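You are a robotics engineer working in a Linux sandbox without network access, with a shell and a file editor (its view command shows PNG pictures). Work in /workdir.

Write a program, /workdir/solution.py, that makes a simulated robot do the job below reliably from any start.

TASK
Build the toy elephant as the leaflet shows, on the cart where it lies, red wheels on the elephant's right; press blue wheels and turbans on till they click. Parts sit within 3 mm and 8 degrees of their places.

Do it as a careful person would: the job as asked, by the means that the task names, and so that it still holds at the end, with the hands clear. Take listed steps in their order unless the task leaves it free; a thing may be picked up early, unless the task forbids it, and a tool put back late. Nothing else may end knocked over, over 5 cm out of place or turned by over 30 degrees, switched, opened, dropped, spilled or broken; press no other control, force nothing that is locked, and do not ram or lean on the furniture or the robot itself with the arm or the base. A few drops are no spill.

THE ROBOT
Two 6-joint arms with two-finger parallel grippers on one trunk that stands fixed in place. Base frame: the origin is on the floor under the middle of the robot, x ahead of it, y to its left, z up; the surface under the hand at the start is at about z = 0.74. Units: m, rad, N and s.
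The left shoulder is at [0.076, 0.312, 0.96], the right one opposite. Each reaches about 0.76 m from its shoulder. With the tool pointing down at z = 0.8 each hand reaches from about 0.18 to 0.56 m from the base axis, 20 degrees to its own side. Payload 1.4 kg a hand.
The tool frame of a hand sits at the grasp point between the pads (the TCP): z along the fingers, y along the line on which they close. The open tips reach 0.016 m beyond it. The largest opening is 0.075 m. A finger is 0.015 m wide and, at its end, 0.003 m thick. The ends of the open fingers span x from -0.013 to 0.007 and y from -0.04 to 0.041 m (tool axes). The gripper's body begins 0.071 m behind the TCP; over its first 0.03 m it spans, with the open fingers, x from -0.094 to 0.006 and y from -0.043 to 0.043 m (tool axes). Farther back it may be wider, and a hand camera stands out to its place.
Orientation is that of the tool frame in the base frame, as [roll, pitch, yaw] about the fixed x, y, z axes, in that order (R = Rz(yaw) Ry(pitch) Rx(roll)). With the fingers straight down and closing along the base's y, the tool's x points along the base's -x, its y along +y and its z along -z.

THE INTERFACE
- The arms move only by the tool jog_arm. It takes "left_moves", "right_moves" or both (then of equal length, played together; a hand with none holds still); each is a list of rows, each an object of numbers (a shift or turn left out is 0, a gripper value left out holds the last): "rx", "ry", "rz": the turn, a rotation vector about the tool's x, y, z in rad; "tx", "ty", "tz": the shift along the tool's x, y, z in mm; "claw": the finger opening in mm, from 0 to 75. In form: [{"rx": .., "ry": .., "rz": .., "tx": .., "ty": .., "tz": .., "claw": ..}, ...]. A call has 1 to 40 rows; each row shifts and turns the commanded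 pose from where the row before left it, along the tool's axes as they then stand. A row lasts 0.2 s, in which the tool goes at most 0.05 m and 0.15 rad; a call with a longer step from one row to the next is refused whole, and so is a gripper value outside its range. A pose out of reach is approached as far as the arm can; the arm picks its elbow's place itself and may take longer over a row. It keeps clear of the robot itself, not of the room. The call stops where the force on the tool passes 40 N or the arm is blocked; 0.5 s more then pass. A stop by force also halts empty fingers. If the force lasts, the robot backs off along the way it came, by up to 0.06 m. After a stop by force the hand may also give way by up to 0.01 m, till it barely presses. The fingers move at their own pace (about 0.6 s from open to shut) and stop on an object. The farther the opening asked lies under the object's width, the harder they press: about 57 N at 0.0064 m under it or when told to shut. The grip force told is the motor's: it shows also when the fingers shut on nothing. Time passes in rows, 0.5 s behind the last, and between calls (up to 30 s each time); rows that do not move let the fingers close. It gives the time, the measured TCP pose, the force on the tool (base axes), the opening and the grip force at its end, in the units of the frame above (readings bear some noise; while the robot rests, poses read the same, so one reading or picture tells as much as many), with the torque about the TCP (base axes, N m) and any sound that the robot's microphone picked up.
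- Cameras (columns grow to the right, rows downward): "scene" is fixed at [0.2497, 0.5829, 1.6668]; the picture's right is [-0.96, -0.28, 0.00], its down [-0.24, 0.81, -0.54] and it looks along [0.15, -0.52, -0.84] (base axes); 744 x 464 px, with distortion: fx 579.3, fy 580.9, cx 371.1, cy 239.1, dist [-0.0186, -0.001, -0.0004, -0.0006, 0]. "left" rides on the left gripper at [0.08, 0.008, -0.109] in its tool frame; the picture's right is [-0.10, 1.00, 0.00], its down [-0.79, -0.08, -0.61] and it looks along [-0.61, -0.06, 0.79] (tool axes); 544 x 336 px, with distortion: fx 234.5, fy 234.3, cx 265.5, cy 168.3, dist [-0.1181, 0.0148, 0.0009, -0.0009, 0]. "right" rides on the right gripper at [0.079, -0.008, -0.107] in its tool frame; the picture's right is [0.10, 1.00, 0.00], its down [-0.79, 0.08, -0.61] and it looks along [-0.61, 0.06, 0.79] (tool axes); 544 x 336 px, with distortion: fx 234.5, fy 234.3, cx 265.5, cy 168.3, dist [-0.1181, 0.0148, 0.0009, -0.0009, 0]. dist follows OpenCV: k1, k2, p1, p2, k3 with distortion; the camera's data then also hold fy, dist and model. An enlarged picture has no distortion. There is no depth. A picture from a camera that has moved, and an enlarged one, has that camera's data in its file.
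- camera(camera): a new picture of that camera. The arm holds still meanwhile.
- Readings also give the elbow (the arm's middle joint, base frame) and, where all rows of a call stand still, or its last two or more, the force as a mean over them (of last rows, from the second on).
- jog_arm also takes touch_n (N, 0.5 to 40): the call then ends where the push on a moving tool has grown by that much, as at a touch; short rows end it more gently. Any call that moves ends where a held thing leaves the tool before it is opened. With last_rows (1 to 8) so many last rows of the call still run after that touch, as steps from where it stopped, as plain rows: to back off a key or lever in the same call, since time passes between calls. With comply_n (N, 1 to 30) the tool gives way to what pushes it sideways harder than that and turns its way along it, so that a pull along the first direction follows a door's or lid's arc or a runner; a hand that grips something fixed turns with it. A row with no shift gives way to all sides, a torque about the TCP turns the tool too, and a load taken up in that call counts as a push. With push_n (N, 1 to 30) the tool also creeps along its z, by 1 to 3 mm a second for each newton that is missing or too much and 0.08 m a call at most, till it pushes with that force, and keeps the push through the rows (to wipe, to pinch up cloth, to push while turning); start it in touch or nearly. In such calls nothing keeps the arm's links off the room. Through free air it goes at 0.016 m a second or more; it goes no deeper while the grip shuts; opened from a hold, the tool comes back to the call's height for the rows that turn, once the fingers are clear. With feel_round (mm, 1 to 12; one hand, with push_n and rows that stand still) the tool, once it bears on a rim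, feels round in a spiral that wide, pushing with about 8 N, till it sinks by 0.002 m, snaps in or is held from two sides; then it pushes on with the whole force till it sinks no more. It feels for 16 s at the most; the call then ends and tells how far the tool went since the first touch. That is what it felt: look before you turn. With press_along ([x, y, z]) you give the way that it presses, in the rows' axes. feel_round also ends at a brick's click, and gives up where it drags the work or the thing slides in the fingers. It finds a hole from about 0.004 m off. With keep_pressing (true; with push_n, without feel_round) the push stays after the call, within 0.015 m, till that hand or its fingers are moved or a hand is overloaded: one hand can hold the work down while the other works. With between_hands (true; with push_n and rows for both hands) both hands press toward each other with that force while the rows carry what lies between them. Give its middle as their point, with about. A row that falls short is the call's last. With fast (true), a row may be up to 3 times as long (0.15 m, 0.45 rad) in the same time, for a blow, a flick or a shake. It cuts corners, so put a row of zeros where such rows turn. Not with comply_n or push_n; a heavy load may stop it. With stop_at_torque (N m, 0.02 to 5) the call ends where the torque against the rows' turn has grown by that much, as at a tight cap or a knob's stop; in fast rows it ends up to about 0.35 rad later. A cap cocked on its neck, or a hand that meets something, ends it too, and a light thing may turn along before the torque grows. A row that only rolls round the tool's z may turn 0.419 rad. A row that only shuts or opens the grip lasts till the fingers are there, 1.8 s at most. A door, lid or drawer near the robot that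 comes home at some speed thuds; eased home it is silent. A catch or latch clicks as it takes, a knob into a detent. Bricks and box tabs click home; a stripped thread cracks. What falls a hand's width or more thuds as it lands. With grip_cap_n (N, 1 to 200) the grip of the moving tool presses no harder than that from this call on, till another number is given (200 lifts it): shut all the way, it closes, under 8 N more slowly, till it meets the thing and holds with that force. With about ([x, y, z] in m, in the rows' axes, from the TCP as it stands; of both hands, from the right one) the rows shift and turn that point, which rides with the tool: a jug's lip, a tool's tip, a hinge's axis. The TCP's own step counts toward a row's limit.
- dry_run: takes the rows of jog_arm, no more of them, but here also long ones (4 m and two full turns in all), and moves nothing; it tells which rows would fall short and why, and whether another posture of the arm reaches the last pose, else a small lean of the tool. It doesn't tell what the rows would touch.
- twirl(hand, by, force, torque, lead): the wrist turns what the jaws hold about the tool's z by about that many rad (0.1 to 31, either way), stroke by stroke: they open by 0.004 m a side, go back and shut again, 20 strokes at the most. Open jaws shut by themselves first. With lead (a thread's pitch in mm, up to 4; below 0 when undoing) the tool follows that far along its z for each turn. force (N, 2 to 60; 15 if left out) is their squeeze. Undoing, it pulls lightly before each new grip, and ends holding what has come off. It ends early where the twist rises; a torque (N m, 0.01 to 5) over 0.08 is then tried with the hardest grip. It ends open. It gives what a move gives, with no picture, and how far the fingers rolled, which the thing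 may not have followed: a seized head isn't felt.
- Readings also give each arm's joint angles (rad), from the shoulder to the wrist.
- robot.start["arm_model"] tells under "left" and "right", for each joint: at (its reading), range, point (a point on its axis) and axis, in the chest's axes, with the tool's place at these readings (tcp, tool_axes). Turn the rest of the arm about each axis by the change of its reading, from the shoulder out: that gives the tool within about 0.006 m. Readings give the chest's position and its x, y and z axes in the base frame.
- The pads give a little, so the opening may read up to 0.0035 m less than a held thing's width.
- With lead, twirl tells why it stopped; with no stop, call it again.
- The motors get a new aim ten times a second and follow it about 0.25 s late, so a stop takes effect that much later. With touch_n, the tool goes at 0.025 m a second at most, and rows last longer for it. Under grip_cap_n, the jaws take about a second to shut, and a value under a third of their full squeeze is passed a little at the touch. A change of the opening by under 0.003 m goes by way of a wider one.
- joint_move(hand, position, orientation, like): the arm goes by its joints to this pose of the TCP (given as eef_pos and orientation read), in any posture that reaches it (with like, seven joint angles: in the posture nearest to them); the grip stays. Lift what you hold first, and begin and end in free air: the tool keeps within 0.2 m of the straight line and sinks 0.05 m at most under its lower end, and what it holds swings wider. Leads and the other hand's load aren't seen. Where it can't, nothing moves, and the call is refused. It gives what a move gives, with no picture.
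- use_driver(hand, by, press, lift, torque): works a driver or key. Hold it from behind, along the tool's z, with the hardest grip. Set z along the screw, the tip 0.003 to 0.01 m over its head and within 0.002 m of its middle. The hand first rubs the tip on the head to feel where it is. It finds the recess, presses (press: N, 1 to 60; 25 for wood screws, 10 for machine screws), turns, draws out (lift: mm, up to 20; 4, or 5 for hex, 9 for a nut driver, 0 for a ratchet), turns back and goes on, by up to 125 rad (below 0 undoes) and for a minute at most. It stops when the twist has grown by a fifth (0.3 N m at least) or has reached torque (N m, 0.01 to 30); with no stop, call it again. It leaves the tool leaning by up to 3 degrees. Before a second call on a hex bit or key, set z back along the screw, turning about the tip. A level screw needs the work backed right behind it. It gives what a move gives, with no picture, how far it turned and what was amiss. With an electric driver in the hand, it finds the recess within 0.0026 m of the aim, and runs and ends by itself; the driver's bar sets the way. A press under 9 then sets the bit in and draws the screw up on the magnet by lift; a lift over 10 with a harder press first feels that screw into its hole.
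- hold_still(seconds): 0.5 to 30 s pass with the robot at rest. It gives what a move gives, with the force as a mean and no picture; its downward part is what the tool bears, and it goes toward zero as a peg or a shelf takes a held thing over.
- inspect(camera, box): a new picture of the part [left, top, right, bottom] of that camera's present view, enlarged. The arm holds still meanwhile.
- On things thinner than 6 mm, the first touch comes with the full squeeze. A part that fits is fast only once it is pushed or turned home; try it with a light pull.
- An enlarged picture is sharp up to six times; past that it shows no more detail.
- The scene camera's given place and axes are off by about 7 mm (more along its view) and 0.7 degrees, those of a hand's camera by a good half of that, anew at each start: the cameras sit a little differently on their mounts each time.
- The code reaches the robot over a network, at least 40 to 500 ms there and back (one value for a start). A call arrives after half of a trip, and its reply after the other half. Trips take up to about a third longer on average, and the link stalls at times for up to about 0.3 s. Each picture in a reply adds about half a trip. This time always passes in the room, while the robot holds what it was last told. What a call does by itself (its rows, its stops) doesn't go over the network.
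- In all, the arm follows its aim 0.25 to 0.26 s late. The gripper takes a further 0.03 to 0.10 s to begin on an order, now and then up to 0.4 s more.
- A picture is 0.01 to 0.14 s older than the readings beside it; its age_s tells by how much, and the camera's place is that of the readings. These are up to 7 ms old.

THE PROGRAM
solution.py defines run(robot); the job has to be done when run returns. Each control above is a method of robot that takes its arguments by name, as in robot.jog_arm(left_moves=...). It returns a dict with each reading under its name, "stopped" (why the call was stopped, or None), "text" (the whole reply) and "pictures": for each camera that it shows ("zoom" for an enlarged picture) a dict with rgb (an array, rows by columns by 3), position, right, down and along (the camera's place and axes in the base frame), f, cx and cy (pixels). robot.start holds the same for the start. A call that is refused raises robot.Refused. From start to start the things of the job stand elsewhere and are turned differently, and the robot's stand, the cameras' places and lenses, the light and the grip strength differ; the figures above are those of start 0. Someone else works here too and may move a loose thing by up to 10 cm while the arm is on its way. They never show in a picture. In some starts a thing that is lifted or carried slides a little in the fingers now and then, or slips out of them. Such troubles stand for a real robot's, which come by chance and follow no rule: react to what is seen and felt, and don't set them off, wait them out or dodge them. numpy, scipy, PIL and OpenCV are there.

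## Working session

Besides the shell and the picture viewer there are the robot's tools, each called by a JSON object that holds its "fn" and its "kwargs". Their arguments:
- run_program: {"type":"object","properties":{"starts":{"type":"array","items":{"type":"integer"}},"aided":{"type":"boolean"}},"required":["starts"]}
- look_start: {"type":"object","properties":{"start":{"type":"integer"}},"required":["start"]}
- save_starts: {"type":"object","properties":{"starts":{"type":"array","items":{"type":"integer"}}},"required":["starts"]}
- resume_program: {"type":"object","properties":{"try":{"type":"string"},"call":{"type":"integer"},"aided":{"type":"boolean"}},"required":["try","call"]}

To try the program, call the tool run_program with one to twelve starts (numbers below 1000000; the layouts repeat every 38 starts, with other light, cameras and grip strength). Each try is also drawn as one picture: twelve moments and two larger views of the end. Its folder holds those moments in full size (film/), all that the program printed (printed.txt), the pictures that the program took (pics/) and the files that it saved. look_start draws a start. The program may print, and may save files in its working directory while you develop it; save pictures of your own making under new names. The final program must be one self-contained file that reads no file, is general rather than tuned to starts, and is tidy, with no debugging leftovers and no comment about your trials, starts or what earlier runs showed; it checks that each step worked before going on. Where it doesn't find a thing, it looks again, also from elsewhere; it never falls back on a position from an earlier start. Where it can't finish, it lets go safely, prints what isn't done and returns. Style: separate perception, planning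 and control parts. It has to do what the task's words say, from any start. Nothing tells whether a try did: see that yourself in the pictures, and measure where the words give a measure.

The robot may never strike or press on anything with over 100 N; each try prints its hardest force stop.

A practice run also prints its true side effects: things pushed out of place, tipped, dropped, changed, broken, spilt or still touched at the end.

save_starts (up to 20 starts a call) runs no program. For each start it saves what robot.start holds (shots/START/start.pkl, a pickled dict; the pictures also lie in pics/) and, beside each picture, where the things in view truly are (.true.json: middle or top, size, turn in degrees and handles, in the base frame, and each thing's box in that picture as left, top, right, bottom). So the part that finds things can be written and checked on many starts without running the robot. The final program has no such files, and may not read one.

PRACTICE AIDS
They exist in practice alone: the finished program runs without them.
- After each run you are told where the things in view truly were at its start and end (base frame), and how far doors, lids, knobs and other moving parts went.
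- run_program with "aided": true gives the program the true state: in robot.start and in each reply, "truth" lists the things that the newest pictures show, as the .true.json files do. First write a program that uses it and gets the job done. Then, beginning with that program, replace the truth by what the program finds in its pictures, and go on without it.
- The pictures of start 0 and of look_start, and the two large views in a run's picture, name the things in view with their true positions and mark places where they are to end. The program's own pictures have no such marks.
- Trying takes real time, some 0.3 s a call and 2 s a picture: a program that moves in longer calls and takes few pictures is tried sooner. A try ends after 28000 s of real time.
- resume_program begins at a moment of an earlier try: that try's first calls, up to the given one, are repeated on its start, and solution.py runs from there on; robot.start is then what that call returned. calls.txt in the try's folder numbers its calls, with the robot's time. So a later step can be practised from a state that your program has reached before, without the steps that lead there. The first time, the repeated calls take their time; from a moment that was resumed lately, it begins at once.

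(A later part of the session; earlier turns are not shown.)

```bash
cd /workdir; ls runs; cat dev/tr.sh; cat dev/stage.py; cat src/k_builder.py src/j_fitter.py
```

```text
025_start0
025_start1
025_start10
025_start13
025_start16
025_start17
025_start19
025_start2
025_start4
025_start5
025_start8
025_start9
026_start11
026_start12
026_start14
026_start15
026_start18
026_start3
026_start43
026_start47
026_start51
026_start57
026_start6
026_start7
029_start14
029_start39
029_start40
029_start42
029_start46
029_start48
029_start54
029_start55
029_start57
029_start6
029_start81
029_start89
030_start115
030_start116
030_start118
030_start121
030_start122
030_start124
030_start126
030_start129
030_start132
030_start14
030_start89
030_start93
#!/bin/bash
# tr.sh RUN from to [width]
awk -v a=$2 -v b=$3 '/^\[/{n=substr($1,2)+0; if(n>=a&&n<=b)print}' /workdir/runs/$1/trace.txt | sed -E "s/ +/ /g; s/\[ /[/g" | cut -c1-${4:-200}
# practice only: lays some parts down on the edge of a rack or of the cart, and forgets them
_carry=Builder.carry
def _carry2(b,site,backing):
    w,f=b.world,b.fitter
    if not hasattr(b,'rng'):
        b.rng=np.random.default_rng(int(1e4*b.drive.robot.start['left_eef_pos'][0]));b.todo=[SITES[i] for i in b.rng.choice([0,2,4,5,6,7,8,10,12,13],5,replace=False)]
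    if site not in b.todo:return _carry(b,site,backing)
    t=b.planner.next_carry(site,backing)
    if t is None or t.part.kind is not site.kind:return _carry(b,site,backing)
    b.todo.remove(site);f.take(t.part,t.take);h,p=t.take.hand,t.part;cl=Clutter(w,[p])
    for _ in range(400):
        o=[*w.holders,w.cart,w.cart][b.rng.integers(6)];s=apply(o.pose,o.points[b.rng.integers(len(o.points))])
        if any(norm((q.centre-s)[:2])<q.kind.radius*.7+p.kind.radius*.8+5 for q in w.parts if q is not p and q.known):continue
        s[2]=TABLE+75+p.kind.radius;T=shifted(turn(b.rng.uniform(-1,1)*Z,p.centre)@h.pose,s-p.centre)
        if max(strain(h,T),strain(h,shifted(T,-60*Z)))<1.5 and cl.gap(h.body(T,h.opening,laden=True),12)>=12:break
    else:
        f.put_back(h);return
    b.mover.make_room(h,[T]);b.mover.travel(h,T);f.abandon(h);w.lose(p);f.taken=None;b.setbacks[site]-=1
    raise Setback('STAGED')
Builder.carry=_carry2
MOST_SETBACKS=2


# ======================================================================
# The job
# ======================================================================

MOST_SETBACKS, MOST_CARRIES = 8, 14


class Builder:
    """Takes the leaflet's steps in order, and makes sure of each before the next."""

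    def __init__(self, robot):
        self.world = World(robot)
        self.planner, self.drive = Planner(self.world), Drive(robot, self.world)
        self.mover = Mover(self.world, self.planner, self.drive)
        self.lookout = Lookout(self.world, self.planner, self.mover)
        self.fitter = Fitter(self.world, self.planner, self.drive, self.mover, self.lookout)
        self.setbacks, self.carries = Counter(), Counter()
        self.shunned = {site: [] for site in SITES}

    def misfit(self, site):
        """How far a site's part is from its place, as a share of what is allowed."""
        part = self.world.part_at(site)
        goal = part.kind.nearest(self.world.goal(site), part.pose)
        return max(norm(part.centre - apply(goal, part.kind.centre)) / 3, norm(gap(part.pose, goal)[3:]) / (8 * DEG))

    def is_done(self, site):
        part = self.world.part_at(site)
        return part is not None and part.approved

    def undone(self):
        return [site for site in SITES if not self.is_done(site)]

    def build(self):
        """Works till a review finds every part in its place."""
        surveyed = shaken = False
        while True:
            site = next(iter(self.undone()), None)
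            try:
                if not surveyed:
                    self.lookout.survey()
                    surveyed = True
                if site and not shaken:
                    self.advance(site)
                    continue
                self.stand_back()
                self.review()
                shaken = False
                if not self.undone():
                    return
            except Setback as setback:
                print(f"Setback at the {site.name if site else 'review'}: {setback}")
                self.setbacks[site] += 1
                if self.setbacks[site] > MOST_SETBACKS:
                    raise
                if site and not shaken and self.fitter.taken:
                    self.shunned[site].append(self.fitter.taken)
                shaken = True

    def stand_back(self):
        self.fitter.free_hands()
        for hand in self.world.hands.values():
            self.mover.park(hand)

    def give_up(self):
        for _ in range(3):
            with suppress(Setback):
                return self.stand_back()
        for hand in self.world.hands.values():
            with suppress(Setback):
                if hand.held:
                    self.fitter.abandon(hand)
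                self.mover.park(hand)

    def review(self):
        """Looks whether the fitted parts still sit where they did."""
        for site in SITES:
            if self.world.part_at(site) and not site.clicks:
                self.inspect(site)

    def inspect(self, site):
        """Looks at a fitted part, with what is on it, till it is seen in its place or thrice out of it."""
        part = self.world.part_at(site)
        before, sightings = part.T, []
        allowed = 1 if part.approved else min(0.75 + 0.08 * self.setbacks[site], 1)
        for pictures in self.lookout.views(part):
            part.put(before, variances(*site.play), part.parent)
            if self.world.follow(part, pictures, (SLIGHTLY, DISPLACED)):
                sightings.append(part.T)
                if self.misfit(site) < (0.5 if len(sightings) == 1 else allowed) or len(sightings) == 3:
                    break
        if sightings:
            part.T = sightings[-1]
            part.approved = self.misfit(site) < allowed
        else:
            self.world.lose(part)

    def advance(self, site):
        """Makes the next carry or push that a site calls for."""
        world, fitter, part = self.world, self.fitter, self.world.part_at(site)
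        self.carries[site] += 1
        fitter.taken = None
        if self.carries[site] > MOST_CARRIES:
            raise Setback("it takes too many carries")
        if part and site.kind is not AXLE:
            world.unfit(part)
        self.lookout.refresh()
        backing = self.planner.backing(site.base or site) if site.kind in (AXLE, WHEEL) else None
        if site.kind in (AXLE, WHEEL) and backing is None:
            raise Setback("the axle is out of reach")
        if not world.part_at(site):
            self.carry(site, backing)
        if part := world.part_at(site):
            if site.kind is AXLE:
                fitter.back(backing, part)
            if backing:
                fitter.withdraw(backing.hand)
            self.inspect(site.base if site.clicks else site)
            if not self.is_done(site):
                raise Setback("it doesn't sit in its place")

    def carry(self, site, backing):
        transfer, fitter = self.planner.next_carry(site, backing, self.shunned[site]), self.fitter
        if transfer is None:
            raise Setback("no way to do it was found")
        fitter.take(transfer.part, transfer.take)
        stance = fitter.bring(transfer)
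        if transfer.place.site is None:
            fitter.set_down(stance, transfer.place)
        elif site.kind is WHEEL:
            fitter.back(backing, self.world.part_at(site.base))
            fitter.insert(stance, site, backing)
        else:
            fitter.insert(stance, site)


def run(robot):
    builder = Builder(robot)
    try:
        builder.build()
        print("The elephant is built.")
    except Setback as setback:
        builder.give_up()
        print(f"Stopped, since {setback}. Not done: {', '.join(site.name for site in builder.undone())}.")


# ======================================================================
# Control: taking, fitting and pressing one part
# ======================================================================

IN_GRIP = variances((0.6, 0.25, 0.6), (0.8, 1.5, 0.8))
SLIPPED = variances((4, 0.3, 4), (1, 10, 1))
SQUEEZE = 7


class Fitter:
    """Handles one part at a time; `taken` is the stance of the last grip, and `gripped` how the part then sat."""

    def __init__(self, world, planner, drive, mover, lookout):
        self.world, self.planner, self.drive, self.mover, self.lookout = world, planner, drive, mover, lookout
        self.taken = self.gripped = None

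    def take(self, part, stance):
        """Grips a part and lifts it."""
        world, drive, hand, planned = self.world, self.drive, stance.hand, part.pose
        strays = (0.2 * ON_TABLE, 25 * ON_TABLE)

        def tool():
            T = part.kind.nearest(part.pose, planned) @ inv(planned) @ stance.tool
            if not part.known or apart(T, stance.tool) > 3.5:
                raise Setback(f"the {part.kind.name} isn't where it was")
            return T

        self.mover.make_room(hand, [stance.tool, shifted(stance.tool, stance.lead_out)])
        self.mover.travel(hand, shifted(stance.tool, stance.lead_out), stance.opening)
        hand.engaged = stance
        if pictures := self.lookout.close_ups(part):
            part.known = world.follow(part, pictures + [hand.camera.shoot()], strays)
        for share in (1, 0.55):
            drive.settle(hand, shifted(tool(), share * stance.lead_out), 1.2, loose=unit(stance.lead_out))
        drive.settle(hand, tool(), 0.9)
        world.follow(part, self.lookout.close_ups(part), strays)
        drive.settle(hand, tool(), 0.9)
        drive.grip(hand, stance.grip.width - SQUEEZE, 4 if stance.askew else 200)
        self.taken = stance
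        if not self.holds(hand, 8 if stance.askew else 2):
            raise Setback(f"the fingers don't close on the {part.kind.name} as they should")
        part.hand_to(hand, SLIPPED if stance.askew else IN_GRIP)
        part.T = inv(stance.grip.T) if stance.askew else self.centred(part, stance.grip)
        hand.held, self.gripped = part, part.T
        self.lift(stance)
        if stance.askew:
            drive.grip(hand, stance.grip.width - SQUEEZE)
        self.check_held(hand)
        hand.engaged, self.gripped = None, part.T

    def lift(self, stance):
        """Lifts the gripped part, pulling a little harder while it is wedged in its rack."""
        hand, start, lead = stance.hand, stance.hand.pose, stance.lead_in
        for share, further in pairwise((0, 1, 1.7, 2.5)):
            self.drive.slide(hand, shifted(start, share * lead), shifted(start, further * lead), 3)
            if gap(hand.pose, start)[:3] @ unit(lead) > norm(lead) - 7:
                return
        part = hand.held
        self.let_go(stance)
        part.known = False
        raise Setback(f"the {part.kind.name} is stuck")

    @staticmethod
    def centred(part, grip):
        """A part's pose in the hand once the fingers have pushed it to their middle."""
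        due = part.kind.nearest(inv(grip.T), part.T)
        return shifted(part.T, (apply(due, part.kind.centre) - apply(part.T, part.kind.centre)) * Y)

    def holds(self, hand, excess=2):
        return -4.5 < hand.opening - self.taken.grip.width < excess

    def check_held(self, hand, point=None, radius=None):
        """Makes sure how the part sits in the hand; the pictures that show it."""
        part = hand.held
        if not self.holds(hand):
            raise Setback(f"the {part.kind.name} has slipped")
        pictures = self.find_held(part, (0.1 * IN_GRIP, SLIPPED), point, radius)
        if not pictures:
            raise Setback(f"the {part.kind.name} isn't seen in the hand")
        return pictures

    def find_held(self, part, strays, point=None, radius=None):
        """Refits the held part, from a second side too if in doubt; the pictures that show it, if any do.

        A faint likeness will do if no picture shows it sitting otherwise.
        """
        shown = []
        for pictures in self.lookout.views(part, point, radius):
            if self.world.follow(part, pictures, strays, [self.gripped]):
                if shown or part.doubt < 1:
                    return pictures
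                shown = pictures
        pictures = self.lookout.close_ups(part, point, radius)
        return pictures if self.world.follow(part, pictures, strays[:1], least=FAINT) else []

    def bring(self, transfer):
        """Carries the held part to its place's lead-in; the stance there, for the grip as it really is."""
        hand, part = transfer.take.hand, transfer.part
        for _ in range(3):
            stance = self.planner.amend(transfer)
            if stance is None:
                break
            hand.engaged = None
            self.mover.make_room(hand, stance.tools())
            self.mover.travel(hand, shifted(stance.tool, stance.lead_in))
            hand.engaged = stance
            self.check_held(hand)
            if stance.grip.slip(part) < 4:
                return stance
        raise Setback(f"the {part.kind.name} sits badly in the hand")

    def let_go(self, stance, site=None):
        hand = stance.hand
        part, hand.held = hand.held, None
        with suppress(Setback):
            self.drive.relax(hand)
        if site:
            self.world.count_fitted(part, site)
        else:
            part.hand_to(self.world.bench, ON_TABLE)
        self.drive.grip(hand, stance.opening)

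    def withdraw(self, hand):
        """Draws a hand straight back from the work."""
        stance, hand.engaged = hand.engaged, None
        lead = stance.lead_in if hand.held else stance.lead_out
        left = np.clip(1 - gap(hand.pose, stance.tool)[:3] @ lead / (lead @ lead), 0, 1.2)
        self.drive.slide(hand, hand.pose, shifted(hand.pose, left * lead), 4)
        self.drive.arms[hand].learn(0.3)

    def free_hands(self):
        """Draws both hands back from the work, and sets down what they still hold."""
        for hand in self.world.hands.values():
            if hand.held and not self.holds(hand, np.inf):
                self.world.lose(hand.held)
                hand.held = None
        with suppress(Setback):
            self.drive.relax(*self.world.hands.values())
        for hand in self.world.hands.values():
            if hand.engaged and not hand.held:
                self.mover.open(hand, max(hand.engaged.opening, hand.opening + 5))
        for hand in self.world.hands.values():
            if hand.engaged:
                self.withdraw(hand)
        for hand in self.world.hands.values():
            if hand.held:
                self.put_back(hand)

    def put_back(self, hand):
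        """Sets the held part down somewhere free, or where it was taken if it isn't known how it sits."""
        part, stance = hand.held, self.taken
        seen = self.find_held(part, (IN_GRIP, SLIPPED, 6 * SLIPPED))
        transfer = self.planner.refuge(hand, stance.grip.width) if seen and self.holds(hand) else None
        if transfer:
            self.set_down(self.bring(transfer), transfer.place)
            return
        self.mover.travel(hand, shifted(stance.tool, stance.lead_in))
        hand.engaged = stance
        for height in np.arange(20, -1, -5):
            self.drive.slide(hand, hand.pose, shifted(stance.tool, height * Z), 2)
            if gap(hand.pose, stance.tool)[2] > height + 3:
                break
        self.let_go(stance)
        part.known = False
        self.withdraw(hand)

    def abandon(self, hand):
        """Lowers the held part as far as there is room under it, and lets go."""
        start, drop = hand.pose, self.planner.room_below(hand) * Z
        with suppress(Setback):
            self.drive.slide(hand, start, shifted(start, -drop), 3)
        self.let_go(self.taken)
        self.drive.slide(hand, hand.pose, shifted(start, 20 * Z))

    def set_down(self, stance, place):
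        """Sets the held part on the table, or in its rack."""
        world, drive, hand, part = self.world, self.drive, stance.hand, stance.hand.held
        T = part.kind.nearest(place.T, stance.tool @ part.T)
        tool = T @ inv(part.T)
        drive.settle(hand, shifted(tool, 14 * Z), 1.0, loose=Z)
        drive.slide(hand, shifted(tool, 14 * Z), shifted(tool, -1.5 * Z), 2)
        self.let_go(stance)
        part.put(inv(world.bench.pose) @ T, ON_TABLE, world.bench)
        self.withdraw(hand)
        part.known = world.follow(part, self.lookout.close_ups(part), (ON_TABLE, 25 * ON_TABLE))

    def insert(self, stance, site, backing=None):
        """Fits the held part to its site and lets go of it."""
        hand, insertion = stance.hand, Insertion(self.world, self.drive, stance, site)
        downward, mouth = insertion.way[2] < -0.9, insertion.mouth()
        for attempt in range(5):
            if downward and attempt % 2 == 0:
                self.lookout.view(self.world.other(hand), mouth, 33, 220, skip=attempt // 2,
                                  across=unit(hand.camera.pose[:3, 3] - mouth), bulk=10 + 0.6 * site.kind.radius)
                self.check_held(hand)
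            self.line_up(insertion)
            if insertion.feed(attempt) and (not site.clicks or insertion.press(backing, attempt)):
                break
            insertion.back_off()
        else:
            raise Setback(f"the {site.name} doesn't go home")
        if downward:
            insertion.straighten()
        self.let_go(stance, site)
        self.withdraw(hand)

    def line_up(self, insertion):
        """Brings the part just in front of its site, by what the cameras show."""
        world, site, hand = self.world, insertion.site, insertion.hand
        base = world.part_at(site.base)
        insertion.settle(site.depth + 9, 1.5)
        for _ in range(4):
            insertion.settle(site.depth + 4, 0.8)
            before = insertion.miss()
            base.loosen(SLIGHTLY)
            pictures = self.check_held(hand, (insertion.mouth() + hand.held.centre) / 2, site.kind.radius + 25)
            if world.fit(pictures).refutes(base):
                raise Setback(f"the {base.kind.name} isn't where it was")
            if insertion.stance.grip.slip(hand.held) > 8:
                raise Setback(f"the {site.name} has shifted in the hand")
            if norm(insertion.miss() - before) < 1:
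                break
            hand.linkage.loosen()
        insertion.settle(site.depth + 2.5, 0.5)

    def back(self, stance, axle):
        """Pushes an axle home with the shut fingertips, and leaves them on its wheel."""
        world, drive, hand, way = self.world, self.drive, stance.hand, -unit(stance.lead_in)
        self.mover.make_room(hand, stance.tools())
        self.mover.travel(hand, shifted(stance.tool, stance.lead_in), 0)
        hand.engaged = stance
        world.follow(axle, self.lookout.close_ups(axle) + [hand.camera.shoot()], (SLIGHTLY, DISPLACED))
        home = world.goal(axle.site)
        tool = shifted(stance.tool, gap(home, stance.tool @ inv(stance.grip.T))[:3])
        start = shifted(tool, (gap(axle.pose, home)[:3] @ way - 5) * way)
        drive.settle(hand, start, 0.8, loose=way)
        drive.slide(hand, start, shifted(tool, 0.5 * way), 2)
        drive.arms[hand].learn(0.3, way)
        drive.push({hand: (tool, 1.5 * way)})
        axle.put(AXLE.nearest(axle.site.T, axle.T), variances(*axle.site.play), world.cart)


class Insertion:
    """The last stretch of a held part's way into its site. Distances count back from where it is home."""

    def __init__(self, world, drive, stance, site):
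        self.world, self.drive, self.stance, self.site = world, drive, stance, site
        self.hand, self.part, self.arm = stance.hand, stance.hand.held, drive.arms[stance.hand]
        self.way, self.clicks = world.goal(site)[:3, :3] @ site.way, drive.clicks

    def mouth(self):
        return apply(self.world.goal(self.site), self.site.lead - self.site.depth * self.site.way)

    def tool(self, distance):
        goal = self.site.kind.nearest(self.world.goal(self.site), self.stance.tool @ self.part.T)
        return goal @ pose(-distance * self.site.way) @ inv(self.part.T)

    def miss(self):
        return apply(self.part.pose, self.site.lead) - apply(self.world.goal(self.site), self.site.lead)

    def distance(self):
        return -self.miss() @ self.way

    def clicked(self):
        return self.site.clicks and self.drive.clicks > self.clicks

    def settle(self, distance, tolerance):
        self.drive.settle(self.hand, self.tool(distance), tolerance, apply(self.part.T, self.site.lead), self.way)

    def feed(self, attempt):
        """Feeds the part in, and stirs it where it sticks; has it got as far as it goes without force?"""
        site, aimed, stuck = self.site, self.site.depth + 2.5, np.inf
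        enough = site.short + (3.5 if site.clicks or site.short else 1.5)
        while self.distance() > enough and not self.clicked():
            ahead = max(aimed - (5.5 if aimed > site.depth - 5 else 12), site.short - 0.5)
            self.drive.slide(self.hand, self.tool(aimed), self.tool(ahead), 2)
            aimed, reached = ahead, self.distance()
            if reached > max(enough, aimed + 2):
                self.stir(attempt)
                aimed = self.distance()
                if aimed > max(enough, min(reached, stuck) - 1):
                    return self.clicked() or aimed < (site.depth - 4.5 if site.clicks else min(3, site.depth / 2))
                stuck = aimed
            elif aimed > site.short + 3:
                self.arm.learn(0.3, self.way)
        return True

    def stir(self, attempt):
        """Leans lightly on the part while leading it round a small spiral."""
        tool, axes = self.tool(self.distance() - 1), pointing(self.way)
        angles = np.arange(1, 25) * np.pi / 4
        radii = (2.5 + 0.7 * attempt) * np.sin(angles / 6)
        targets = [self.hand.exact_joints(shifted(tool, r * axes @ rz(a) @ X)) for a, r in zip(angles, radii)]
        force = (1.5 + 0.5 * attempt) * self.way
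        self.drive.play({self.hand: self.arm.rows(targets[:1], force) + self.arm.rows(targets[1:], force)})

    def back_off(self):
        self.drive.slide(self.hand, self.tool(self.distance()), self.tool(self.site.depth + 9), 3)
        self.arm.learn(0.3)

    def lean(self, force, backing):
        pushes = {self.hand: (self.tool(self.distance()), force * self.way)}
        if backing:
            pushes[backing.hand] = (backing.tool, -(force + 1) * self.way)
        self.drive.push(pushes)

    def press(self, backing, attempt):
        """Presses harder and harder, against the other hand if that backs the work; has it clicked?"""
        if backing:
            backing.tool = backing.hand.pose
        for force in np.arange(4, 11 + 1.5 * attempt, 3):
            self.lean(force, backing)
            if self.clicked():
                break
        self.drive.relax(self.hand, *([backing.hand] if backing else []))
        return self.clicked()

    def straighten(self):
        """Leads the part to the middle of its play, and with it the seat, which turns easily on its peg."""
        for seat in (part for part in self.world.parts if part.kind is SEAT and part.site):
            if self.site.kind in (RIDER, TURBAN):
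                seat.put(pose(seat.T[:3, 3], SEAT.nearest(seat.site.T, seat.T)[:3, :3]), SLIGHTLY, seat.parent)
        self.settle(self.distance(), 0.6)
```

```bash
cd /workdir; dev/tr.sh 030_start129 40 330 220 | cut -c1-220 | head -220
```

```text
[46] follow -> axle True l0.78x114 s0.85x160 / l0.78x115 s0.86x160 err[6.7 1.3 -0.4] sd[0.14, 0.15, 0.13]
[51] follow -> axle True l0.85x95 s0.88x160 / l0.80x105 s0.88x160 err[6.5 1.4 0.1] sd[0.15, 0.16, 0.23] inhand[-0.5 0.1 22.8][-0.001, -1.0, -0.001] w12.2
[56] ## Setback at the front axle: STAGED
[59] ADVANCE front axle t=107 real=132 cpu=10
[62] follow -> axle False l0.14x115 s0.04x160 / l0.16x89 s0.03x160 / s0.03x160 l0.16x89 err[-73.4 1.2 -0.3] sd[1.0, 1.0, 0.05]
[63] view -> left True [-30.9 -171.8 176.5]
[66] follow -> axle False l0.01x160 s0.03x159 l0.02x124 / l0.05x160 s0.06x143 l0.05x133 / s0.06x143 l0.05x160 l0.05x133 / l0.05x133 l0.05x160 s0.06x143 err[-73.4 1.2 -0.3] sd[1.0, 1.0, 0.05]
[69] find -> axle True scene [6.1 1.1 0.6] [377.1 270.1 784.6] up1.00
[71] view -> left True [-88.7 -153.4 177.7]
[74] follow -> axle True l0.82x160 s0.80x160 l0.80x149 / l0.81x160 s0.79x160 l0.80x150 err[5.6 0.7 0.7] sd[0.11, 0.14, 0.16]
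[74] next_carry front axle <left c1.5 z[0.6, -0.53, -0.6] x[-0.6 0.2 -0.8] at[346.8 235.7 771.9] o0> .
[74] next_carry -> <axle 1.1 to front axle>
[74] take axle <left c0.0 z[0.09, 0.0, -1.0] x[-1. -0. -0.1] at[407.2 419. 793.6] o31>
[78] follow -> axle True l0.89x121 s0.89x160 l0.90x91 / l0.89x121 s0.89x160 l0.88x91 err[5.9 0.9 -0.4] sd[0.13, 0.11, 0.1]
[83] follow -> axle True l0.83x119 s0.84x160 / l0.83x120 s0.87x160 err[6. 0.8 -0.4] sd[0.14, 0.13, 0.1]
[87] follow -> axle True l0.79x101 s0.90x160 / l0.77x110 s0.90x160 err[5.7 1.1 -0.4] sd[0.15, 0.15, 0.22] inhand[4.7 -0.1 25.2][-0.002, -1.0, -0.013] w12.2
[87] bring <axle 1.1 to front axle>
[87] route -> left [0. 0. 0.] [-0. -0. -84.]
[92] follow -> axle True l0.65x109 s0.83x160 / l0.62x119 s0.82x160 err[6.1 1.4 0.3] sd[0.14, 0.12, 0.17] inhand[4.9 -0.2 25.4][-0.001, -1.0, -0.01] w12.2
[92] insert <left c0.8 z[0.57, 0.01, -0.82] x[-0.8 0. -0.6] at[348.4 230.6 791. ] o18> front axle
[93] settle -> None 84.5 d=86.2 lat[-1.1 0. 1.3] F[-1.5 0.1 0.2]
[97] settle -> None 79.5 d=79.3 lat[-0.4 0. 0.2] F[1.2 0.1 -1.2]
[99] follow -> axle True l0.59x93 s0.79x160 / l0.57x93 s0.79x160 err[6.7 1. -0.4] sd[0.13, 0.12, 0.17] inhand[4.9 -0.1 25.2][-0.001, -1.0, -0.006] w12.0
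[101] settle -> None 78.0 d=77.6 lat[-0. -0. -0.2] F[-1.3 -0.2 0.6]
[105] stir -> None 0.0 d=51.6 lat[-1.7 -0. 0.5] F[-0.1 0.1 -1.6]
[107] stir -> None 0.0 d=43.0 lat[-0.7 -0. -0. ] F[-2.7 1.5 2.7]
[107] feed -> False 0.0 d=43.0 lat[-0.7 -0. -0. ] F[-2.7 1.5 2.7]
[108] settle -> None 84.5 d=83.4 lat[0.3 0. 0.6] F[-0.4 -1.2 0.3]
[109] settle -> None 79.5 d=81.1 lat[-0.1 -0. -0.8] F[-0.8 1.1 1.6]
[111] follow -> axle True l0.62x97 s0.72x160 / l0.61x95 s0.75x160 err[5.8 0.6 -0.3] sd[0.13, 0.12, 0.17] inhand[4.8 -0.1 25.3][0.0, -1.0, -0.002] w12.0
[115] settle -> None 78.0 d=77.5 lat[0.7 -0. -1. ] F[-2.2 -0.2 -0.5]
[117] stir -> None 1.0 d=64.6 lat[-2.5 0. 1.3] F[0.2 0.3 -1.3]
[120] stir -> None 1.0 d=43.9 lat[-0.9 0. 1.8] F[-0.8 0.9 -1.1]
[122] stir -> None 1.0 d=41.6 lat[-0.7 -0. -0.1] F[-1.7 2. 1.6]
[122] feed -> False 1.0 d=41.6 lat[-0.7 -0. -0.1] F[-1.7 2. 1.6]
[123] settle -> None 84.5 d=84.1 lat[0.7 0. 0.1] F[0. -1. 0.6]
[124] settle -> None 79.5 d=81.1 lat[-0.1 -0. -1.1] F[-0.5 1.1 1.6]
[126] follow -> axle True l0.64x95 s0.72x160 / l0.61x93 s0.73x160 err[6.3 0.9 -0.4] sd[0.13, 0.12, 0.17] inhand[4.8 -0. 25.2][-0.0, -1.0, 0.002] w12.0
[129] settle -> None 78.0 d=78.3 lat[0. -0. -0.8] F[0.7 0. -0.3]
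[133] stir -> None 2.0 d=47.3 lat[-0.7 0. 3.3] F[0.2 0.5 -1.8]
[135] stir -> None 2.0 d=41.0 lat[-0.6 -0. 0. ] F[-1.4 0.8 1.8]
[137] stir -> None 2.0 d=39.9 lat[0.4 0. 1. ] F[-2.2 1.4 1.5]
[137] feed -> False 2.0 d=39.9 lat[0.4 0. 1. ] F[-2.2 1.4 1.5]
[138] settle -> None 84.5 d=82.7 lat[-0.2 -0. -0.3] F[0.1 -0.7 -0.4]
[139] settle -> None 79.5 d=81.8 lat[0.8 -0. -0.6] F[0.4 0.1 0.5]
[141] follow -> axle True l0.63x95 s0.72x160 / l0.62x95 s0.69x160 err[5.7 1. -0.3] sd[0.13, 0.12, 0.17] inhand[4.8 0. 25.2][0.0, -1.0, 0.006] w12.0
[141] settle -> None 79.5 d=80.9 lat[1. -0. -1.1] F[0.4 0.1 0.5]
[143] follow -> axle True l0.63x94 s0.72x160 / l0.63x98 s0.72x160 err[5.7 1. -0.3] sd[0.13, 0.12, 0.18] inhand[4.9 0. 25.2][-0.0, -1.0, 0.006] w12.0
[144] settle -> None 78.0 d=78.0 lat[0.8 -0. -1. ] F[-2.2 -0.6 0. ]
[149] stir -> None 3.0 d=41.3 lat[0.5 0. 1.6] F[-1.4 2.4 -0.8]
[151] stir -> None 3.0 d=38.6 lat[-0.1 0. 1.5] F[-2.4 2.7 2.6]
[153] stir -> None 3.0 d=37.3 lat[0.5 0. 3.2] F[-5.4 2.9 5.5]
[155] stir -> None 3.0 d=38.6 lat[-0. 0. 0.6] F[-0.5 2.3 1.6]
[155] feed -> False 3.0 d=38.6 lat[-0. 0. 0.6] F[-0.5 2.3 1.6]
[156] settle -> None 84.5 d=83.4 lat[1.2 0. 0.1] F[-2.4 -0.7 1.6]
[158] settle -> None 79.5 d=81.0 lat[0.8 -0. -0.5] F[2.5 -0.3 -0.8]
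[160] follow -> axle True l0.65x93 s0.73x160 / l0.64x96 s0.73x160 err[5.7 1.1 -0.5] sd[0.13, 0.12, 0.17] inhand[5. 0.1 25.1][-0.001, -1.0, 0.006] w12.0
[163] settle -> None 78.0 d=77.7 lat[1.7 0. -0.2] F[0.1 1.6 0.2]
[167] stir -> None 4.0 d=44.1 lat[0.1 0. 3.5] F[0.9 -0.8 -2.4]
[169] stir -> None 4.0 d=38.6 lat[0.4 0. 0.8] F[-3.1 3. 2.8]
[171] stir -> None 4.0 d=37.5 lat[0.3 0. 2.3] F[-4.3 3.7 4.2]
[173] stir -> None 4.0 d=35.9 lat[0.6 0. 3.8] F[-5.2 4.7 5.2]
[175] stir -> None 4.0 d=37.3 lat[-0. 0. 1.5] F[-2.8 3.9 3.6]
[175] feed -> False 4.0 d=37.3 lat[-0. 0. 1.5] F[-2.8 3.9 3.6]
[176] ## Setback at the front axle: the front axle doesn't go home
[178] put_back left
[180] follow -> axle True l0.51x78 s0.72x160 / l0.46x76 s0.74x160 / l0.28x71 s0.80x160 err[4.7 -0.8 4.5] sd[0.14, 0.14, 0.2] inhand[4. 0.6 24.6][0.001, -0.996, 0.088] w13.3
[180] bring <axle 0.0 to [323.8 419. 767.6]>
[180] route -> left [45. -45. 63.6] [-0. -0. -0.]
[184] follow -> axle True l0.80x110 s0.90x160 / l0.69x102 s0.88x160 / l0.81x104 s0.89x160 err[6.3 1.1 0.4] sd[0.14, 0.17, 0.23] inhand[4.9 0.5 26.3][-0.001, -1.0, 0.028] w12.2
[184] set_down <left c0.0 z[0.09, -0.09, -0.99] x[-1. -0. -0.1] at[325.6 420.6 792.4] o31> .
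[185] ## Setback at the front axle: the hand doesn't get to its pose
[187] put_back left
[189] follow -> axle True l0.79x105 s0.90x160 / l0.84x160 s0.87x160 / l0.81x140 s0.86x160 err[5.6 1.7 0.1] sd[0.14, 0.17, 0.24] inhand[4.7 0.5 26.6][-0.003, -1.0, 0.029] w12.2
[189] bring <axle 0.0 to [323.6 419. 767.6]>
[192] follow -> axle True l0.75x103 s0.89x160 / l0.76x106 s0.89x160 err[6.2 1.1 -0.6] sd[0.13, 0.15, 0.2] inhand[4.8 0.5 26.6][-0.003, -1.0, 0.025] w12.2
[192] set_down <left c0.0 z[0.09, -0.03, -1.0] x[-1. 0. -0.1] at[326.1 419.2 794.6] o31> .
[204] follow -> axle True l0.84x160 s0.89x160 / l0.83x160 s0.88x160 err[5.4 1.7 -0.4] sd[0.13, 0.13, 0.07]
[205] ADVANCE front axle t=408 real=592 cpu=37
[206] next_carry front axle <left c1.5 z[0.59, -0.54, -0.6] x[-0.6 0.2 -0.8] at[346.6 236.7 772.2] o0> .
[206] next_carry -> <axle 1.3 to front axle>
[206] take axle <left c0.0 z[0.09, 0.0, -1.0] x[-1. -0. -0.1] at[318.2 418.7 793.5] o31>
[210] follow -> axle True l0.73x121 s0.88x160 l0.67x86 / l0.70x121 s0.89x160 l0.66x86 err[5.5 1.6 -0.5] sd[0.12, 0.11, 0.07]
[216] follow -> axle True l0.75x118 s0.85x160 / l0.74x117 s0.86x160 err[5.4 1.6 -0.5] sd[0.12, 0.13, 0.07]
[221] follow -> axle True l0.74x99 s0.90x160 / l0.69x97 s0.89x160 err[6.1 1.1 0.3] sd[0.14, 0.16, 0.22] inhand[-3.8 0. 26. ][0.001, -1.0, -0.003] w12.0
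[221] bring <axle 1.3 to front axle>
[221] route -> left [0. 0. 0.] [-0. -0. -84.]
[225] follow -> axle True l0.64x99 s0.75x160 / l0.64x97 s0.72x160 err[6. 1.4 0.2] sd[0.13, 0.12, 0.17] inhand[-3.6 -0. 26. ][0.002, -1.0, -0.002] w12.0
[225] insert <left c1.1 z[0.57, -0.01, -0.82] x[-0.8 0. -0.6] at[340.9 231.9 787. ] o18> front axle
[228] settle -> None 84.5 d=84.4 lat[0. -0. -0.1] F[-2.3 0.4 0.1]
[229] settle -> None 79.5 d=80.1 lat[-0. -0. -0.3] F[-0.6 1.2 -0.8]
[231] follow -> axle True l0.58x90 s0.76x160 / l0.60x89 s0.76x160 err[5.7 1.4 -0.7] sd[0.13, 0.12, 0.17] inhand[-3.8 -0. 26. ][0.003, -1.0, -0.001] w12.0
[232] settle -> None 79.5 d=79.8 lat[-1.7 0. -0.3] F[0.9 -0.2 -0.8]
[234] follow -> axle True l0.55x88 s0.77x160 / l0.57x87 s0.78x160 err[6.3 0.6 0.1] sd[0.13, 0.13, 0.18] inhand[-3.8 -0. 26. ][0.001, -1.0, -0.002] w12.0
[235] settle -> None 78.0 d=78.3 lat[-1.8 0. 0.1] F[-0.7 1.1 -0.5]
[241] stir -> None 0.0 d=41.8 lat[-1.5 0. 0.3] F[-1.7 0.9 1.8]
[241] feed -> False 0.0 d=41.8 lat[-1.5 0. 0.3] F[-1.7 0.9 1.8]
[242] settle -> None 84.5 d=82.0 lat[-1.5 0. 0.7] F[-1.8 -0.6 0. ]
[243] settle -> None 79.5 d=80.5 lat[-1.2 0. 0.3] F[-3.2 1.4 0.7]
[245] follow -> axle True l0.55x88 s0.73x160 / l0.56x89 s0.74x160 err[5.8 1. -0. ] sd[0.13, 0.12, 0.17] inhand[-3.8 -0.1 25.9][-0.001, -1.0, -0.007] w12.0
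[247] settle -> None 79.5 d=78.0 lat[0. 0. 1.2] F[1.4 -0.2 -1. ]
[249] follow -> axle True l0.58x88 s0.75x160 / l0.58x88 s0.74x160 err[5.5 0.8 -0. ] sd[0.13, 0.13, 0.18] inhand[-3.9 -0.1 25.9][-0.001, -1.0, -0.008] w12.0
[252] settle -> None 78.0 d=78.6 lat[0.4 -0. -0.1] F[2. 1.2 -0.7]
[258] stir -> None 1.0 d=39.9 lat[-0.2 0. 1.6] F[-1.3 2.4 -0.8]
[260] stir -> None 1.0 d=39.9 lat[0. 0. 0.7] F[-2. 3.3 1.6]
[260] feed -> False 1.0 d=39.9 lat[0. 0. 0.7] F[-2. 3.3 1.6]
[261] settle -> None 84.5 d=83.9 lat[-0.5 0. 1.3] F[1.1 -1. -0.8]
[263] settle -> None 79.5 d=78.7 lat[-0.1 0. 0.8] F[2. -0.7 0.8]
[265] follow -> axle True l0.58x90 s0.75x160 / l0.59x89 s0.71x160 err[5.5 1.1 -0.1] sd[0.13, 0.12, 0.17] inhand[-3.9 -0.1 25.9][-0.0, -1.0, -0.009] w12.0
[270] settle -> None 78.0 d=78.5 lat[0.9 0. 0.3] F[1.5 -0.2 -0.4]
[275] stir -> None 2.0 d=40.9 lat[0. 0. 3.] F[-1.3 1.4 1.4]
[277] stir -> None 2.0 d=40.3 lat[0.4 0. 0.5] F[-2.1 1.7 2.2]
[277] feed -> False 2.0 d=40.3 lat[0.4 0. 0.5] F[-2.1 1.7 2.2]
[278] settle -> None 84.5 d=82.5 lat[0.2 0. 1.3] F[1.5 -0.8 0.1]
[280] settle -> None 79.5 d=79.3 lat[0.4 -0. -0.8] F[-1.2 0.6 -0.7]
[282] follow -> axle True l0.61x89 s0.76x160 / l0.60x89 s0.75x160 err[5.6 1.2 -0.5] sd[0.13, 0.12, 0.17] inhand[-4. -0.1 25.8][0.0, -1.0, -0.007] w12.0
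[285] settle -> None 79.5 d=79.1 lat[1.1 0. 0.7] F[0.8 -0.1 -0.6]
[287] follow -> axle True l0.60x88 s0.75x160 / l0.56x89 s0.73x160 err[5.1 0.9 0.4] sd[0.13, 0.12, 0.18] inhand[-4. -0.1 25.7][-0.0, -1.0, -0.007] w12.0
[289] settle -> None 78.0 d=78.9 lat[0.9 0. 0.3] F[-0.4 0. 1.2]
[293] stir -> None 3.0 d=45.5 lat[0.1 0. 4.5] F[0.8 -0.5 -2.6]
[295] stir -> None 3.0 d=34.2 lat[0. 0. 5.7] F[-5.5 2.7 5.7]
[297] stir -> None 3.0 d=33.5 lat[-0. 0. 3.4] F[-4.1 3.8 5.9]
[297] feed -> False 3.0 d=33.5 lat[-0. 0. 3.4] F[-4.1 3.8 5.9]
[300] ## Setback at the front axle: the hand doesn't get to its pose
[302] put_back left
[304] follow -> axle True l0.59x96 s0.77x160 / l0.57x96 s0.75x160 / l0.59x96 s0.76x160 err[5.5 1.6 -0.3] sd[0.14, 0.14, 0.2] inhand[-3.6 0. 26.2][-0.001, -1.0, 0.005] w12.0
[304] bring <axle 0.0 to [323.4 419. 767.6]>
[304] route -> left [0. 0. 84.] [-0. -0. -0.]
[308] follow -> axle True l0.71x95 s0.89x160 / l0.72x93 s0.89x160 err[5.6 1.4 -0. ] sd[0.13, 0.16, 0.21] inhand[-3.7 0.1 26.2][-0.007, -1.0, 0.003] w12.0
[308] set_down <left c0.0 z[0.09, -0.0, -1.0] x[-1. -0. -0.1] at[317.6 419.1 793.4] o31> .
[321] follow -> axle True l0.80x122 s0.90x160 / l0.80x120 s0.89x160 err[5.1 1.2 -0.4] sd[0.12, 0.13, 0.07]
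[322] ## Stopped, since the hand doesn't get to its pose. Not done: front axle, rear axle, front blue wheel, rear blue wheel, elephant, ears, saddle, seat, rear rider, front rider, rear turban, front turban, parasol, rea
[322] END robot time 626.7 cpu 61
```

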